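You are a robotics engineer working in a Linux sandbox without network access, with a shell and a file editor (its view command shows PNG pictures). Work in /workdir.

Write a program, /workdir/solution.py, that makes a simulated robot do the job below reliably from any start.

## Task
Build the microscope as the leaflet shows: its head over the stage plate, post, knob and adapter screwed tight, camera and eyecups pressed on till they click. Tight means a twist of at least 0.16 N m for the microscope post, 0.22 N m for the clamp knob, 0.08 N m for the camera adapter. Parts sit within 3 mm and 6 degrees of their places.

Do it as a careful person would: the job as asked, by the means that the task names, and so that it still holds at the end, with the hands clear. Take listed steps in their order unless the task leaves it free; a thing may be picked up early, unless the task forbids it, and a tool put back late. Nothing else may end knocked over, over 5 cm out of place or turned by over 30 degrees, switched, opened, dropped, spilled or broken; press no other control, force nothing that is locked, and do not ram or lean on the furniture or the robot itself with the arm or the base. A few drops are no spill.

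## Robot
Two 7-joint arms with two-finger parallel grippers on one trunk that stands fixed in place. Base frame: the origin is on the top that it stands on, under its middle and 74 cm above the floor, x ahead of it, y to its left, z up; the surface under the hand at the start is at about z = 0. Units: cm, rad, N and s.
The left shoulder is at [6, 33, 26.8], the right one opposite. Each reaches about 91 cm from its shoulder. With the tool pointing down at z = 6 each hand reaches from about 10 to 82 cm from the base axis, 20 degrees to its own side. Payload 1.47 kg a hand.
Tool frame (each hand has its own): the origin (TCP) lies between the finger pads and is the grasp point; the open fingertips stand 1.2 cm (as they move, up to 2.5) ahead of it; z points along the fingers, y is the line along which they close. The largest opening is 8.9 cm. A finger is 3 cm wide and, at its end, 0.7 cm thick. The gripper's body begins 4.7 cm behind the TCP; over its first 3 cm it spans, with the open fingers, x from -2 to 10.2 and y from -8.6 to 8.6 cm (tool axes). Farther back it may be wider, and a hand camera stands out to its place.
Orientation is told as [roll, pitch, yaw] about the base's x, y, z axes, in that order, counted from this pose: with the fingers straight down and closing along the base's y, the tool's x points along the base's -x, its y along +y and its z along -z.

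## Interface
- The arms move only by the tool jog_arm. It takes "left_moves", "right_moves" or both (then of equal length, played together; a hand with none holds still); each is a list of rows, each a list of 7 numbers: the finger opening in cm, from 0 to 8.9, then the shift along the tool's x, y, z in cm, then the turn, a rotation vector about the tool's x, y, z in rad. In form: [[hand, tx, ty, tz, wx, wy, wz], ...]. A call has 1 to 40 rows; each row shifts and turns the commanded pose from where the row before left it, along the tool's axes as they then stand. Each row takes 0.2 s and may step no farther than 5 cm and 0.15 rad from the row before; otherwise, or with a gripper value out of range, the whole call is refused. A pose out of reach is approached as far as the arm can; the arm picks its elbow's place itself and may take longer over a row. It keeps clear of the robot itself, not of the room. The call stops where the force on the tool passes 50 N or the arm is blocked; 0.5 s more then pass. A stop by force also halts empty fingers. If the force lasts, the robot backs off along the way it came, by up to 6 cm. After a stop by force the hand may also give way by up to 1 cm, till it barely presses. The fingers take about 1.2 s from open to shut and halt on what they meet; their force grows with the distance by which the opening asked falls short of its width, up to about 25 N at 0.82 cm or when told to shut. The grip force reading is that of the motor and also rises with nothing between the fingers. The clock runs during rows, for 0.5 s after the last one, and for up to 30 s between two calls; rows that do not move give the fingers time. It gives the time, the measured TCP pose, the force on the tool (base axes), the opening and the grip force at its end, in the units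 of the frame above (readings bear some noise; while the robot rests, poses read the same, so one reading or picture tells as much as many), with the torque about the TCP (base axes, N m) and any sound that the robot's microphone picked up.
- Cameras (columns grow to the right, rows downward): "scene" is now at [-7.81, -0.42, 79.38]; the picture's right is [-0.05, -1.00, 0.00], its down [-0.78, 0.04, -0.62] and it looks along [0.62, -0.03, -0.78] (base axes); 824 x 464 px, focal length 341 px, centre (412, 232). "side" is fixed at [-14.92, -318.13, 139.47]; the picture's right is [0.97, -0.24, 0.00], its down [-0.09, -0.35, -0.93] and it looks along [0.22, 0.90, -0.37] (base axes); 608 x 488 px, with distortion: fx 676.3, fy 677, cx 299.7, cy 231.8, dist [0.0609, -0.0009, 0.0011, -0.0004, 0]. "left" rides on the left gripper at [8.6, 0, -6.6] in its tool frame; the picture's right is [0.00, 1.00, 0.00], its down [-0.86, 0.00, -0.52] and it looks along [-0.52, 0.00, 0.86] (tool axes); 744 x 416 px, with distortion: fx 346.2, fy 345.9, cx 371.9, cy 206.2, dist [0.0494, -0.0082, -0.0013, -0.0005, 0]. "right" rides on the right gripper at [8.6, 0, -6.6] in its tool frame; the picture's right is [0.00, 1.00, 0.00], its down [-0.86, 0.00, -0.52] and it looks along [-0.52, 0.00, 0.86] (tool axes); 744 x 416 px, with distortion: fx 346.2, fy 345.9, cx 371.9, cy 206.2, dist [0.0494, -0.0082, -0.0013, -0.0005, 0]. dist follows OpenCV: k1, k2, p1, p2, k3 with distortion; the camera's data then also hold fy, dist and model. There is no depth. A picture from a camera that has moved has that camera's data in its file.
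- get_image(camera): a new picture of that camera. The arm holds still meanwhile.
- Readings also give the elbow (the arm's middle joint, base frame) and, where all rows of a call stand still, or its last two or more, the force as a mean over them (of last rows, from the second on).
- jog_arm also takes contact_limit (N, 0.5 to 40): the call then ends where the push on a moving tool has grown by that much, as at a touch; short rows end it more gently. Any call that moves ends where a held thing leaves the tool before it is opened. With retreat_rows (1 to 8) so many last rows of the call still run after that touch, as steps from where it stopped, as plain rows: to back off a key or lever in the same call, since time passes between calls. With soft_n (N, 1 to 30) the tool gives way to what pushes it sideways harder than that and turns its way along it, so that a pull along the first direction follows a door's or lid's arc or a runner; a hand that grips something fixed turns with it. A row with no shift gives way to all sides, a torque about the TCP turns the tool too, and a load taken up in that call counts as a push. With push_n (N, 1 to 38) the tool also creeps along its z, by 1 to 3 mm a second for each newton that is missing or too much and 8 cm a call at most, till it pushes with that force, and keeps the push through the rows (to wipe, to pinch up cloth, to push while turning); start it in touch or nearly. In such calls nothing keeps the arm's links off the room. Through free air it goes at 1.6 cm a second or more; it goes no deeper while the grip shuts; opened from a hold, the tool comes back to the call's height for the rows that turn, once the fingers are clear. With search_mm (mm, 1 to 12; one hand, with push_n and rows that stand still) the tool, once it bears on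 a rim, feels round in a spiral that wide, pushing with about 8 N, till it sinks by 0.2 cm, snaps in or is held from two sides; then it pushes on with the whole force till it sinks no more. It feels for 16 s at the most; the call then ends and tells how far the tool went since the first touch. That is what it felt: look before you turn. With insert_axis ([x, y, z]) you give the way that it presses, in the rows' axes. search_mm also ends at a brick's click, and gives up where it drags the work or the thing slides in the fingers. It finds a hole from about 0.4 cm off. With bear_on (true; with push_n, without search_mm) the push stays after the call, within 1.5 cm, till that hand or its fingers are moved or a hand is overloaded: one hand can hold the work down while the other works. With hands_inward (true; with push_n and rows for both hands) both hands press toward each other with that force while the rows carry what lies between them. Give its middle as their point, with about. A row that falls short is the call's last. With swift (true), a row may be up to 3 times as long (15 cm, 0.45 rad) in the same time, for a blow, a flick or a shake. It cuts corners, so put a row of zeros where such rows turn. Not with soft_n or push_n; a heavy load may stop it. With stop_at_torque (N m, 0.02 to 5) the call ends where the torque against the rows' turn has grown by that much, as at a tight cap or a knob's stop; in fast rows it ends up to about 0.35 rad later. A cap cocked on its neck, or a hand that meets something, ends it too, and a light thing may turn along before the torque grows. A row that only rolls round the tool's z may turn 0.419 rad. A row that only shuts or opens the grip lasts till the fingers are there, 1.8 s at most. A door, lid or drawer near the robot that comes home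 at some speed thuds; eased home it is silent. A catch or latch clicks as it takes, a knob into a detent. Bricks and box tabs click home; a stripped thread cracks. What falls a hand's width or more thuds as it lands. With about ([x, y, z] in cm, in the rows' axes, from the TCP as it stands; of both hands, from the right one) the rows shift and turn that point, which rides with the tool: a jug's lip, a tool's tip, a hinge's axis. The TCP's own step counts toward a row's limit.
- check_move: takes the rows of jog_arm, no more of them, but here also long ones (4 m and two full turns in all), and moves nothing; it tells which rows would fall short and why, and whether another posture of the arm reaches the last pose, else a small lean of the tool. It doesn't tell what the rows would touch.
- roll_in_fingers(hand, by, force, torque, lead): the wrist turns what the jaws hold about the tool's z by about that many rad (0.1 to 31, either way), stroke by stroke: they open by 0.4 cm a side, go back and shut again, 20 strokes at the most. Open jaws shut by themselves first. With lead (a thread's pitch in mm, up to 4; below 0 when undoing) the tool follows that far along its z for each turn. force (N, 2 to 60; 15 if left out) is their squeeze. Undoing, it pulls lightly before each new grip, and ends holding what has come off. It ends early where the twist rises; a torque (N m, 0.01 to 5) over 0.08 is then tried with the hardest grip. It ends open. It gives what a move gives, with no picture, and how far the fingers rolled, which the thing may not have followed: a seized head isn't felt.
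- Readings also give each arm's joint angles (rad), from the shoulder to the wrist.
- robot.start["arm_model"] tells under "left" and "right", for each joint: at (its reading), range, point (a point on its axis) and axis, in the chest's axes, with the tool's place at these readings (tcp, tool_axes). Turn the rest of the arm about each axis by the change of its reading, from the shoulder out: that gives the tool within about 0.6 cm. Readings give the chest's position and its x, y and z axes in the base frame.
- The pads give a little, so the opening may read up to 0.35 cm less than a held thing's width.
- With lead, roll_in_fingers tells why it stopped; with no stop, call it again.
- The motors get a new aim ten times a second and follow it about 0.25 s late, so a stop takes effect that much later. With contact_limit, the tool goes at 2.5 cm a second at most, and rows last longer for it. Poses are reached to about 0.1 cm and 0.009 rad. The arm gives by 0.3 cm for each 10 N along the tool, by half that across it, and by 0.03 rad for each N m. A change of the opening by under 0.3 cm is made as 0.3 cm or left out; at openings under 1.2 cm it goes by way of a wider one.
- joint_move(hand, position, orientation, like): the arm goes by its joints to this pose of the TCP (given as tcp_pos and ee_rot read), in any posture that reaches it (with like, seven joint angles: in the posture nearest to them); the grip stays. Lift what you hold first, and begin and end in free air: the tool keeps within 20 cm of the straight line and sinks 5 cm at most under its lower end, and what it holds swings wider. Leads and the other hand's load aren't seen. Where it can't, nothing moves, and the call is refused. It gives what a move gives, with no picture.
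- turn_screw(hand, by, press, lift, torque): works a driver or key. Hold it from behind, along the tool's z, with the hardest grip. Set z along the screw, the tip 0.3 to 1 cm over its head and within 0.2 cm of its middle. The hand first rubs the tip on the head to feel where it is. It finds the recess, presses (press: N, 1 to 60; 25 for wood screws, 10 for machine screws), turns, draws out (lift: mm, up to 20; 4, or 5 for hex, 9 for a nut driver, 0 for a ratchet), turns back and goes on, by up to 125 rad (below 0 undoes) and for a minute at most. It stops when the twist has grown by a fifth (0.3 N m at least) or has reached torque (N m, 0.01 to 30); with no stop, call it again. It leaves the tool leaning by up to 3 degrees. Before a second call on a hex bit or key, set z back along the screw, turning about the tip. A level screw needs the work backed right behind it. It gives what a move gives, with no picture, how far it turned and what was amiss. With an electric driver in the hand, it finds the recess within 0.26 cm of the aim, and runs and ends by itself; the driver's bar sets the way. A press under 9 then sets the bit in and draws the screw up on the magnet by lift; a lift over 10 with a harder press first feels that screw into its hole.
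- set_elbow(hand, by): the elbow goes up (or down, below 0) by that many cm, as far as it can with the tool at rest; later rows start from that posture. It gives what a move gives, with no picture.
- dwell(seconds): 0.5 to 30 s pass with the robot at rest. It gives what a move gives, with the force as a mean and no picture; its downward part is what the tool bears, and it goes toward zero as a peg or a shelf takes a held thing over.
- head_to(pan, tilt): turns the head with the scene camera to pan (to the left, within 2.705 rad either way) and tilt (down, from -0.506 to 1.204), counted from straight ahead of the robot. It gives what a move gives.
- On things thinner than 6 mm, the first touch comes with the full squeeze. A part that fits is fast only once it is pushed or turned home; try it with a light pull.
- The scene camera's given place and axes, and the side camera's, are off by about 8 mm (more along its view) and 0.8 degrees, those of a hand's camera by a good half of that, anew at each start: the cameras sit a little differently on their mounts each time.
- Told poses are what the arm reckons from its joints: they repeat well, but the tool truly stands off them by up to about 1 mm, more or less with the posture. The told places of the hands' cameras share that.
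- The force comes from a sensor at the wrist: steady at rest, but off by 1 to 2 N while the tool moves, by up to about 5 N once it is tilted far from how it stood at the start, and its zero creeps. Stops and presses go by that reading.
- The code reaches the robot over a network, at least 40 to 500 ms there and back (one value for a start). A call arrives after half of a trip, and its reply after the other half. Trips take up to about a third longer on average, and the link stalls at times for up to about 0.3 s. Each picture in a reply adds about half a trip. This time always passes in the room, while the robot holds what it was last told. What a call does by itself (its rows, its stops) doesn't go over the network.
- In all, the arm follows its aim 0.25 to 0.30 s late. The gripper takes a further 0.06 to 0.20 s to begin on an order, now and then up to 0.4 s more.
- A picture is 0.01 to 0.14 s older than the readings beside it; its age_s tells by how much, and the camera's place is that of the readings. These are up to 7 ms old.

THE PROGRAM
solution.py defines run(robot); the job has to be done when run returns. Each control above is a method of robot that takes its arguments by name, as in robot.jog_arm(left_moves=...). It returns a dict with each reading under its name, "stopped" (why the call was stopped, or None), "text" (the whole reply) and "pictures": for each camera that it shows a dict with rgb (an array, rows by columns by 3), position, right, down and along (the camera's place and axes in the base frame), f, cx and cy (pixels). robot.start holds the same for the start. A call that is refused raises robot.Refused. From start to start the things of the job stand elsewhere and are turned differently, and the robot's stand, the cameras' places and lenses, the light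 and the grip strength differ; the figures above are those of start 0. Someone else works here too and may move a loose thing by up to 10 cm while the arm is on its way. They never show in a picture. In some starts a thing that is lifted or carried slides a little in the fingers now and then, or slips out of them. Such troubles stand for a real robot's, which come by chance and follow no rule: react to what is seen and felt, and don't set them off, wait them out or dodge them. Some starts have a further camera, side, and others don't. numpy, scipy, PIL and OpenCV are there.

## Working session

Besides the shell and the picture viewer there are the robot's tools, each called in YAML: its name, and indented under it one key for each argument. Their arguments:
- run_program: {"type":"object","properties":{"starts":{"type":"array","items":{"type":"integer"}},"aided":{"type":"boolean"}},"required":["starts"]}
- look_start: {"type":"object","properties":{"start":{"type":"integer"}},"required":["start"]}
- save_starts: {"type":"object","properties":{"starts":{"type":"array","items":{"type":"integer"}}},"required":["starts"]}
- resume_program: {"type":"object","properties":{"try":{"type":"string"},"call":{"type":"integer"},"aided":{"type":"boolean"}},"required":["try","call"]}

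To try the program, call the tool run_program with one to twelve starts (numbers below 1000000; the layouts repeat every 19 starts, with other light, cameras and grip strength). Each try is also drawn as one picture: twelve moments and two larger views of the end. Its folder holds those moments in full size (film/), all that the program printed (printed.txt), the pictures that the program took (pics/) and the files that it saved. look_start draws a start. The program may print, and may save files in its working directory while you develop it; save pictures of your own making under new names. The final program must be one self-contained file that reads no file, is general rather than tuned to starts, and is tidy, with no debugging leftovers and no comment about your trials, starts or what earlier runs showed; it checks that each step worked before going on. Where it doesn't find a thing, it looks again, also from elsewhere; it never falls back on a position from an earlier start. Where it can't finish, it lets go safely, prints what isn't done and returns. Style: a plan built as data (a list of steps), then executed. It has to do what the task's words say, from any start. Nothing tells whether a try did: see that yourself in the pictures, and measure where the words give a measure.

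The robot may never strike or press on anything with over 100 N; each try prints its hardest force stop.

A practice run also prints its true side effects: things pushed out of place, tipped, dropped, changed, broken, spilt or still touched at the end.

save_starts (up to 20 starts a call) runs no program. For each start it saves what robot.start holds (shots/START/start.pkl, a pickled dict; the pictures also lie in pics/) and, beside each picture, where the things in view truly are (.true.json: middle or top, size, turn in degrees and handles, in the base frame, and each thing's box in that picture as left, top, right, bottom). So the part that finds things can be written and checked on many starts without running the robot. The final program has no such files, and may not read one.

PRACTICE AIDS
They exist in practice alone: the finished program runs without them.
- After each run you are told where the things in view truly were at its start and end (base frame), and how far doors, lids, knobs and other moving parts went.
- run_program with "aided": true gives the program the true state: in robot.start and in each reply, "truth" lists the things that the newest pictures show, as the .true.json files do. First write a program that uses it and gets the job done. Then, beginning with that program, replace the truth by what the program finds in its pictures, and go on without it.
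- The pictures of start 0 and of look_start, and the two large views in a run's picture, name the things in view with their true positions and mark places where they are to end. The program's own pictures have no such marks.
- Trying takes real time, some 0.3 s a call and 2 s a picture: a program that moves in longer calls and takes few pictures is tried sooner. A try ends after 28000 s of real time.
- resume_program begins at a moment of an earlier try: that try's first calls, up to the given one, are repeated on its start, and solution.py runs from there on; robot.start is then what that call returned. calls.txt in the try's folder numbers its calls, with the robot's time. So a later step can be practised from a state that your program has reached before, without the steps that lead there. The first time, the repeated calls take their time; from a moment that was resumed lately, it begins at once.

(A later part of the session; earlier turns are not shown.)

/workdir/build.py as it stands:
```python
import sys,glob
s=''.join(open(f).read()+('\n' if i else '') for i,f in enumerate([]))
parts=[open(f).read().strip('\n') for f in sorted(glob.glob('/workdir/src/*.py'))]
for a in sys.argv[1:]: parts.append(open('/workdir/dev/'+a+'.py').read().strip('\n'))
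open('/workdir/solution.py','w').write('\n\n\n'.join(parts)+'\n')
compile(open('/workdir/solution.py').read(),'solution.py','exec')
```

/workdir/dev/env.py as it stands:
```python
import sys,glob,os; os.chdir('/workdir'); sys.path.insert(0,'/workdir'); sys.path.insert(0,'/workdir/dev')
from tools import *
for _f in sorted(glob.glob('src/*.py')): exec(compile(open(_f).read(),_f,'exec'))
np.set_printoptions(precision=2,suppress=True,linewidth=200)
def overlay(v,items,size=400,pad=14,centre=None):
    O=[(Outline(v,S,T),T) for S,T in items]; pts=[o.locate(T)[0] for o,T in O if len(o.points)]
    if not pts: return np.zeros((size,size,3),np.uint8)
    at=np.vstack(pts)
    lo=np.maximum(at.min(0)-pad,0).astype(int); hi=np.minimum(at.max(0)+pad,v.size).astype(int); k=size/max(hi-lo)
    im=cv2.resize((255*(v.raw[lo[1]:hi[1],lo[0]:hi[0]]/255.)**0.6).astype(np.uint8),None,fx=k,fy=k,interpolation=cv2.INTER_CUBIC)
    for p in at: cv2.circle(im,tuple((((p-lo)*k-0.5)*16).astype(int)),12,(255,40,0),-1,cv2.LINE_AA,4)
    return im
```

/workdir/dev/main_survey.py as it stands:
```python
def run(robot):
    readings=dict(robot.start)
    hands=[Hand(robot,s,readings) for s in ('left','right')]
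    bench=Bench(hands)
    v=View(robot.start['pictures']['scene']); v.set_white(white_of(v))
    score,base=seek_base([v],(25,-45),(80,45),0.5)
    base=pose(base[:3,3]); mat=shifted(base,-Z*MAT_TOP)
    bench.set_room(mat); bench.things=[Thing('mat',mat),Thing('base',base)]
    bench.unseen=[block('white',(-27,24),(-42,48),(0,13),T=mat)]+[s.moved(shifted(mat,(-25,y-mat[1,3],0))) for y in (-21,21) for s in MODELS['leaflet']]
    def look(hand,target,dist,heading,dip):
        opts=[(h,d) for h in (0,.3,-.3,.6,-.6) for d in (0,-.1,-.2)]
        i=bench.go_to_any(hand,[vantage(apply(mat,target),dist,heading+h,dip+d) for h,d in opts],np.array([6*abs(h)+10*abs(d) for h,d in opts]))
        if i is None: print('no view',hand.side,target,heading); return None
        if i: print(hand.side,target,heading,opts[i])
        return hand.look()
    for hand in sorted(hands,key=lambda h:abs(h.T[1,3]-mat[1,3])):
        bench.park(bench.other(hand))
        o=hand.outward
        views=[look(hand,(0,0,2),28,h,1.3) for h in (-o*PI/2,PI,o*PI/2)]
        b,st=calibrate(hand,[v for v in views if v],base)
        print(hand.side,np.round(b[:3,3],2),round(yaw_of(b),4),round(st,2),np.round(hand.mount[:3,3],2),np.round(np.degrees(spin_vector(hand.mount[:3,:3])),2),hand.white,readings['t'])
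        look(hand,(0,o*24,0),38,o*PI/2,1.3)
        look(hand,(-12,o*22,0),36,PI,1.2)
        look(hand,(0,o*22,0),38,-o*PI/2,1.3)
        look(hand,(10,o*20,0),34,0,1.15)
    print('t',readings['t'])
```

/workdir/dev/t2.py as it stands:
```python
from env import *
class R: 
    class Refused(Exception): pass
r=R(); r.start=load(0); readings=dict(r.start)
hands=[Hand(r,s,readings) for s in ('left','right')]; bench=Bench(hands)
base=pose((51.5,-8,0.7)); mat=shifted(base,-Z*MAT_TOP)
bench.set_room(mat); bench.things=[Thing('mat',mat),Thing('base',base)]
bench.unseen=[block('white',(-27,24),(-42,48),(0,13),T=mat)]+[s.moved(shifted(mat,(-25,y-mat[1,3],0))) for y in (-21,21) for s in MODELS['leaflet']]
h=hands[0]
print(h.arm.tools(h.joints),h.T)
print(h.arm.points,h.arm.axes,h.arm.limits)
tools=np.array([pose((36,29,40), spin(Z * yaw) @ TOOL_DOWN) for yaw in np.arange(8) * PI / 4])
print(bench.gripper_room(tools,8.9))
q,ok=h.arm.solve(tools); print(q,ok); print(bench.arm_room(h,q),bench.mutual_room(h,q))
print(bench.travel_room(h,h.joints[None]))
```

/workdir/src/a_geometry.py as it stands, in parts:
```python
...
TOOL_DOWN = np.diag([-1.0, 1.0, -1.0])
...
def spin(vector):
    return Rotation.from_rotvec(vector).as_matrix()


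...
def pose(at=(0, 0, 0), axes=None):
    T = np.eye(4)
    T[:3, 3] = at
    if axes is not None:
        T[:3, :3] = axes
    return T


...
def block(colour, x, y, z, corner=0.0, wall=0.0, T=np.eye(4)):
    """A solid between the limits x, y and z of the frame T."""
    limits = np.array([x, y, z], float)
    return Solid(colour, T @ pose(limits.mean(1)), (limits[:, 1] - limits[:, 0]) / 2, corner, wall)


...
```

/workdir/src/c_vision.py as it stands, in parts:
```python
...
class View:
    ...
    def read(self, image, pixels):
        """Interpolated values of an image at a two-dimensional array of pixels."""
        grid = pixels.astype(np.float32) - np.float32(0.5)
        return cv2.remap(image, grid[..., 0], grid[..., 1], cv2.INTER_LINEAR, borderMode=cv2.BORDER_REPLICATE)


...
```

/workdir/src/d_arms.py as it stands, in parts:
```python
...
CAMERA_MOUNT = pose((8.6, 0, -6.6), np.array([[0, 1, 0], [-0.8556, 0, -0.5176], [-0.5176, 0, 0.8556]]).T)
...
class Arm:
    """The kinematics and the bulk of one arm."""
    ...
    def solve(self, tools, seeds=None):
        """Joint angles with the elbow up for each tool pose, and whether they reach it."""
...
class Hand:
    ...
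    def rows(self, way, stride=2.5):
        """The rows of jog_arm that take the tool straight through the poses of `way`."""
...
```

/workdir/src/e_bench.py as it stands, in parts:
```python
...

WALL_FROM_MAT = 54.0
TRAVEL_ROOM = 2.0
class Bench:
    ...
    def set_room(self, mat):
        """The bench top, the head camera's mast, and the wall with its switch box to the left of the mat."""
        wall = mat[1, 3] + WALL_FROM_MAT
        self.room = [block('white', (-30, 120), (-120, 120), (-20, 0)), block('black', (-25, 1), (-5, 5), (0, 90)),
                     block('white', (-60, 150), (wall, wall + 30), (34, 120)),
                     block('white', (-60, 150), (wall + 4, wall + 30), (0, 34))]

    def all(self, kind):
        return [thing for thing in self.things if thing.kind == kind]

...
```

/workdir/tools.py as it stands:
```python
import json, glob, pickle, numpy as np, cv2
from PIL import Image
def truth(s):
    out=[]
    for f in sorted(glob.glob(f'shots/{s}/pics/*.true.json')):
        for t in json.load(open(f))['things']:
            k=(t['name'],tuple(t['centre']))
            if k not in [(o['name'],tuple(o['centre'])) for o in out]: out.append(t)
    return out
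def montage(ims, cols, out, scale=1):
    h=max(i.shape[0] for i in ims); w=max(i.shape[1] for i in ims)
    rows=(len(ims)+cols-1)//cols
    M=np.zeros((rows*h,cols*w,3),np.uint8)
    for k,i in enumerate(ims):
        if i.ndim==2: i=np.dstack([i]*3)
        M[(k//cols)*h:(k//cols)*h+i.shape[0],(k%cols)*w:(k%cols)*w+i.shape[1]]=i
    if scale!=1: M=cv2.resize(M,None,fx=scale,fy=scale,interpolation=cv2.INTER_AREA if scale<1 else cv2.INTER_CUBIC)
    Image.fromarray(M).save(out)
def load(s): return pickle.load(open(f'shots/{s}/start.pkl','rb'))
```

```bash
cd /workdir && python3 - <<'E'
p='src/e_bench.py'; s=open(p).read()
old=s[s.index("        wall = mat[1, 3]"):s.index("    def all(self")]
new='''        self.room = [block('white', (-30, 120), (-120, 120), (-20, 0)), block('black', (-25, 1), (-5, 5), (0, 90)),
                     block('white', (-110, 100), (WALL_FROM_MAT, 90), (0, 120), T=mat),
                     block('white', (-27, 25), (WALL_FROM_MAT - 5, 90), (36, 70), T=mat)]

'''
s=s.replace(old,new).replace("WALL_FROM_MAT = 54.0","WALL_FROM_MAT = 58.0")
open(p,'w').write(s)
E
python3 dev/t2.py | tail -2
cat > dev/mock.py <<'E'
# kinematic stand-in for the robot (no physics); pictures are blank
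class Mock:
    class Refused(Exception): pass
    def __init__(s,start):
        s.start=start; s.st={k:v for k,v in start.items() if k not in('pictures',)}; s.arms={h:Arm(start,h) for h in('left','right')}; s.n=0; s.trace=[]
    def _set(s,h,q):
        T=s.arms[h].tools(q)[0]; s.st[h+'_joint angles']=list(q); s.st[h+'_tcp_pos']=list(T[:3,3]); s.st[h+'_ee_rot']=list(Rotation.from_matrix(T[:3,:3]@TOOL_DOWN).as_euler('xyz'))
    def _rep(s,dt=1,stopped=None): s.n+=1; s.st['t']+=dt; return dict(s.st,stopped=stopped,text='')
    def joint_move(s,hand,position,orientation,like): s._set(hand,np.array(like)); return s._rep(2)
    def jog_arm(s,left_moves=None,right_moves=None,**k):
        for h,rows in(('left',left_moves),('right',right_moves)):
            if not rows: continue
            q=np.array(s.st[h+'_joint angles']); T=s.arms[h].tools(q)[0]
            for r in rows:
                T=T@pose(r[1:4],spin(r[4:])); qq,ok=s.arms[h].solve(T[None],q); q=qq[0]
                if not ok[0]: print('   MOCK: out of reach',h,T[:3,3],q)
            s._set(h,q); s.st[h+'_grip_width']=rows[-1][0]
        return s._rep(0.5+0.2*len(left_moves or right_moves))
    def get_image(s,camera):
        p=dict(s.start['pictures'][camera]); T=s.arms[camera].tools(np.array(s.st[camera+'_joint angles']))[0]@CAMERA_MOUNT
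        p.update(position=T[:3,3],right=T[:3,0],down=T[:3,1],along=T[:3,2]); return dict(s._rep(0.1),pictures={camera:p})
E
cat > dev/t3.py <<'E'
from env import *
import time
exec(open('dev/mock.py').read()); exec(open('dev/main_survey.py').read())
def calibrate(h,v,b): return b,0
for s in range(19):
    t=time.time(); m=Mock(load(s))
    print('start',s)
    try: run(m)
    except Trouble as e: print(e)
    print(m.n,time.time()-t)
E
python3 dev/t3.py 2>&1 | grep -v "180\." | tr '\n' '|' | cut -c1-5000
```

```text
[3.12 3.12 3.12 3.12 3.12 3.12 3.12 3.12] [20.15 22.92 19.43 22.34 20.15 22.96 24.22 23.51]
[1.97]
start 0|right (10, -20, 0) 0 (0.3, 0)|t 41.30000000000001|34 0.8856840133666992|start 1|right (0, 0, 2) 1.5707963267948966 (0, -0.1)|left (10, 20, 0) 0 (-0.3, 0)|t 41.30000000000001|34 0.7228310108184814|start 2|t 41.30000000000001|34 0.7345101833343506|start 3|t 43.30000000000001|35 0.7647523880004883|start 4|t 41.30000000000001|34 0.7522060871124268|start 5|right (10, -20, 0) 0 (0.3, 0)|t 39.30000000000001|33 0.7417314052581787|start 6|t 43.30000000000001|35 0.7588448524475098|start 7|t 41.30000000000001|34 0.7335982322692871|start 8|right (10, -20, 0) 0 (0.3, 0)|t 41.30000000000001|34 0.8335385322570801|start 9|no view right (0, 0, 2) 1.5707963267948966|no view right (0, 0, 2) 3.141592653589793|no view right (0, 0, 2) -1.5707963267948966|t 35.00000000000001|28 0.6464271545410156|start 10|t 43.30000000000001|35 0.7842028141021729|start 11|t 43.30000000000001|35 0.7587471008300781|start 12|t 49.30000000000002|38 1.2188489437103271|start 13|right (10, -20, 0) 0 (0.3, 0)|t 39.30000000000001|33 0.7641494274139404|start 14|t 43.30000000000001|35 0.7752628326416016|start 15|no view right (0, 0, 2) 1.5707963267948966|no view right (0, 0, 2) 3.141592653589793|no view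 right (0, 0, 2) -1.5707963267948966|t 35.00000000000001|28 1.8970537185668945|start 16|t 41.30000000000001|34 0.7559947967529297|start 17|right (10, -20, 0) 0 (0.3, 0)|t 39.30000000000001|33 0.7720680236816406|start 18|right (10, -20, 0) 0 (0.3, 0)|t 39.30000000000001|33 0.7604327201843262|
```

```bash
cd /workdir && sed -i 's/for y in (-21,21)/for y in (-4,4)/' dev/main_survey.py && python3 dev/t3.py 2>&1 | grep -c "no view"; python3 build.py main_survey rec
```

```text
0
```

run_program:
  starts: [0]

```text
start 0: the program ran to its end; ended at 61 s after 34 calls; force stops 0; side effects: none; picture: runs/006_start0/film.png
truly, at the start (base frame, cm): stage plate middle [67.4, 12.9, 0.9], turned -157.0 degrees; spot lamp middle [68.2, -27.0, 0.9], turned -13.0 degrees; spot lamp middle [60.7, -39.5, 1.2], turned 28.0 degrees; spacer sleeve middle [59.1, -22.6, 6.2], turned -30.0 degrees; focus arm middle [45.9, -23.5, 3.7], turned 90.0 degrees; microscope head middle [44.5, -36.9, 6.6], turned -65.0 degrees; eyepiece middle [40.3, 10.8, 3.2], turned -22.0 degrees; eyepiece middle [46.2, 10.5, 3.2], turned 128.0 degrees; microscope post middle [51.3, 5.1, 2.4], turned 90.0 degrees; clamp knob middle [68.4, 24.2, 1.0], turned 25.0 degrees; eyecup middle [54.7, 11.5, 1.5], turned 90.0 degrees; eyecup middle [60.2, 12.1, 1.5], turned 13.0 degrees; camera adapter middle [48.1, 18.5, 2.6], turned -3.0 degrees; microscope camera middle [52.1, 30.3, 1.9], turned 86.0 degrees; microscope leaflet middle [25.8, -18.7, 13.3], turned 90.0 degrees; microscope base middle [51.5, -8.0, 2.2], turned 90.0 degrees
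truly, at the end (base frame, cm): stage plate middle [67.4, 12.9, 0.9], turned -157.0 degrees; spot lamp middle [68.2, -27.0, 0.9], turned -13.0 degrees; spot lamp middle [60.7, -39.5, 1.2], turned 28.0 degrees; spacer sleeve middle [59.1, -22.6, 6.2], turned -30.0 degrees; focus arm middle [45.9, -23.5, 3.7], turned 90.0 degrees; microscope head middle [44.5, -36.9, 6.6], turned -65.0 degrees; eyepiece middle [40.3, 10.8, 3.2], turned -22.0 degrees; eyepiece middle [46.2, 10.5, 3.2], turned 128.0 degrees; microscope post middle [51.3, 5.1, 2.4], turned 90.0 degrees; clamp knob middle [68.4, 24.2, 1.0], turned 25.0 degrees; eyecup middle [54.7, 11.5, 1.5], turned 90.0 degrees; eyecup middle [60.2, 12.1, 1.5], turned 13.0 degrees; camera adapter middle [48.1, 18.5, 2.6], turned -3.0 degrees; microscope camera middle [52.1, 30.3, 1.9], turned 86.0 degrees; microscope base middle [51.5, -8.0, 2.2], turned 90.0 degrees; work tray middle [51.5, -8.0, 1.1], turned 90.0 degrees
right [51.35 -8.04  0.7 ] 0.0031 0.8 [0.1  0.51 0.3 ] [-0.22  0.22  0.14] [186. 183. 175.] 17.0
right (10, -20, 0) 0 (0.3, 0)
left [51.55 -7.95  0.7 ] -0.001 0.83 [-0.14  0.23 -0.  ] [0.27 0.25 0.04] [209. 200. 186.] 45.2
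t 60.7
calls 35 cpu 2
```

```bash
cd /workdir && cat >> dev/env.py <<'E'
def getlog(run):
    d=glob.glob(f'/workdir/runs/{int(run):03d}_*')[0]; log=pickle.load(open(d+'/log.pkl','rb'))
    files=sorted(f for f in glob.glob(d+'/pics/*.png') if not os.path.basename(f).startswith('000_')); files.sort(key=lambda f:int(os.path.basename(f).split('_')[0])); k=0
    class Lazy(dict):
        def __missing__(s,key):
            if key=='rgb': return np.array(Image.open(s['file']).convert('RGB'))
            raise KeyError(key)
    for c,p in list(log[0][2]['pictures'].items()): log[0][2]['pictures'][c]=Lazy(p,file=f'{d}/pics/000_{c}.png')
    for name,a,rep in log[1:]:
        if isinstance(rep,dict) and rep.get('pictures'):
            for c,p in list(rep['pictures'].items()):
                rep['pictures'][c]=Lazy(p,file=files[k]); assert files[k].endswith(c+'.png'),(files[k],c); k+=1
    return log
def start_of(run): return int(glob.glob(f'/workdir/runs/{int(run):03d}_*')[0].split('start')[-1])
class Replay:
    class Refused(Exception): pass
    class End(BaseException): pass
    def __init__(s,run,upto=None): s.log=getlog(run); s.start=s.log[0][2]; s.n=0; s.upto=upto or len(s.log)-1
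    def __getattr__(s,name):
        def call(**k):
            s.n+=1
            if s.n>s.upto: raise s.End('end')
            nm,a,rep=s.log[s.n]
            if nm!=name: raise s.End(f'diverged at {s.n}: {name} vs {nm}')
            if isinstance(rep,str): raise s.Refused(rep)
            return rep
        return call
def pics_of(log): return [(i,a['camera'],rep['pictures'][a['camera']],rep) for i,(n,a,rep) in enumerate(log) if n=='get_image']
E
cat > dev/v1.py <<'E'
from env import *
P=pics_of(getlog(sys.argv[1]))
montage([p['rgb'] for i,c,p,r in P],3,'pics/m1.png',0.7)
print(list(P[0][3].keys()))
E
python3 dev/v1.py 6
```

```text
['stopped', 'text', 'taken', 'pictures']
```

View /workdir/pics/m1.png

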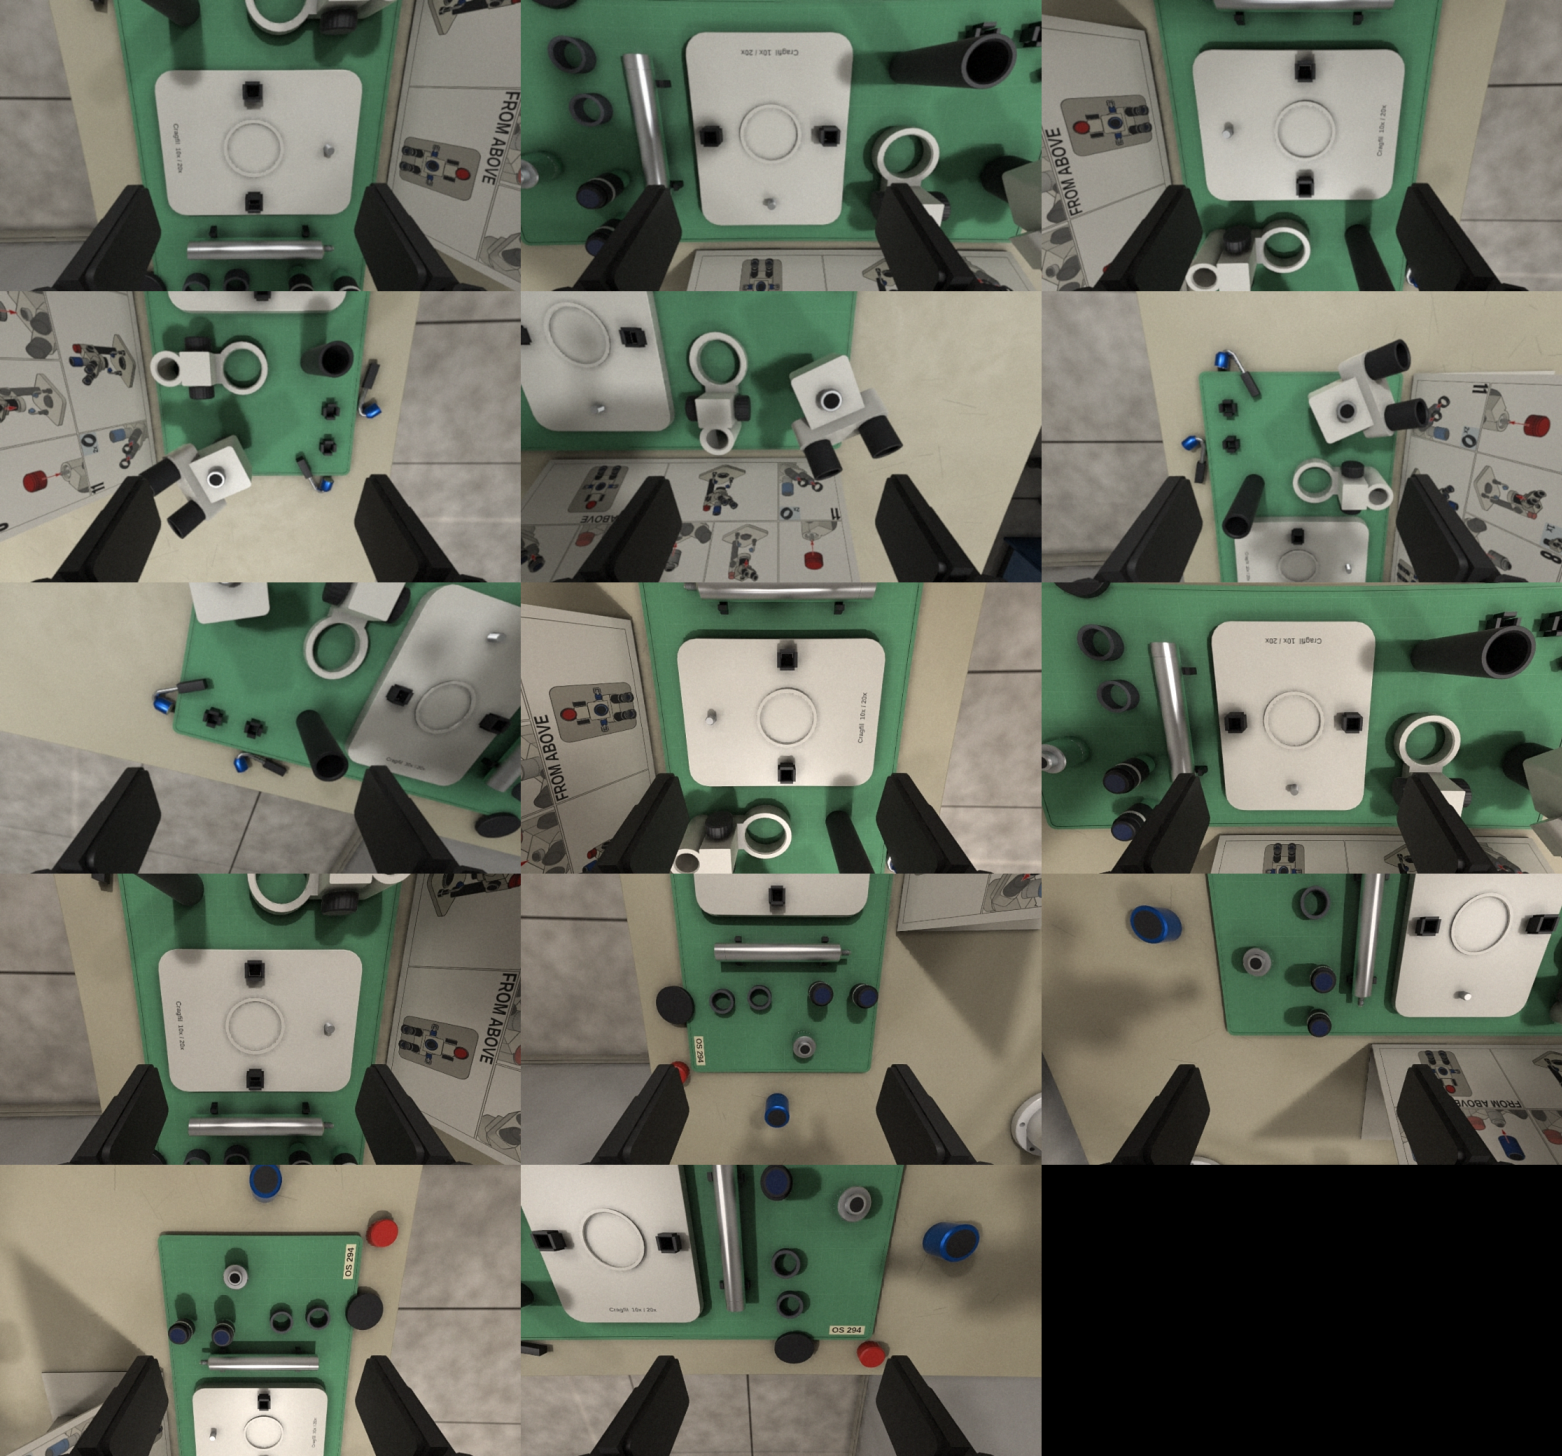

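```bash
cd /workdir && python3 - <<'E'
p='dev/main_survey.py'; s=open(p).read()
s=s.replace("(0,o*24,0)","(0,o*24+2,0)").replace("(-12,o*22,0)","(-12,o*24+2,0)").replace("(0,o*22,0)","(0,o*26+3,0)").replace("(10,o*20,0)","(10,o*22+2,0)").replace("        if i: print(hand.side,target,heading,opts[i])\n","")
open(p,'w').write(s)
E
python3 build.py main_survey rec
```

```text
(no output)
```

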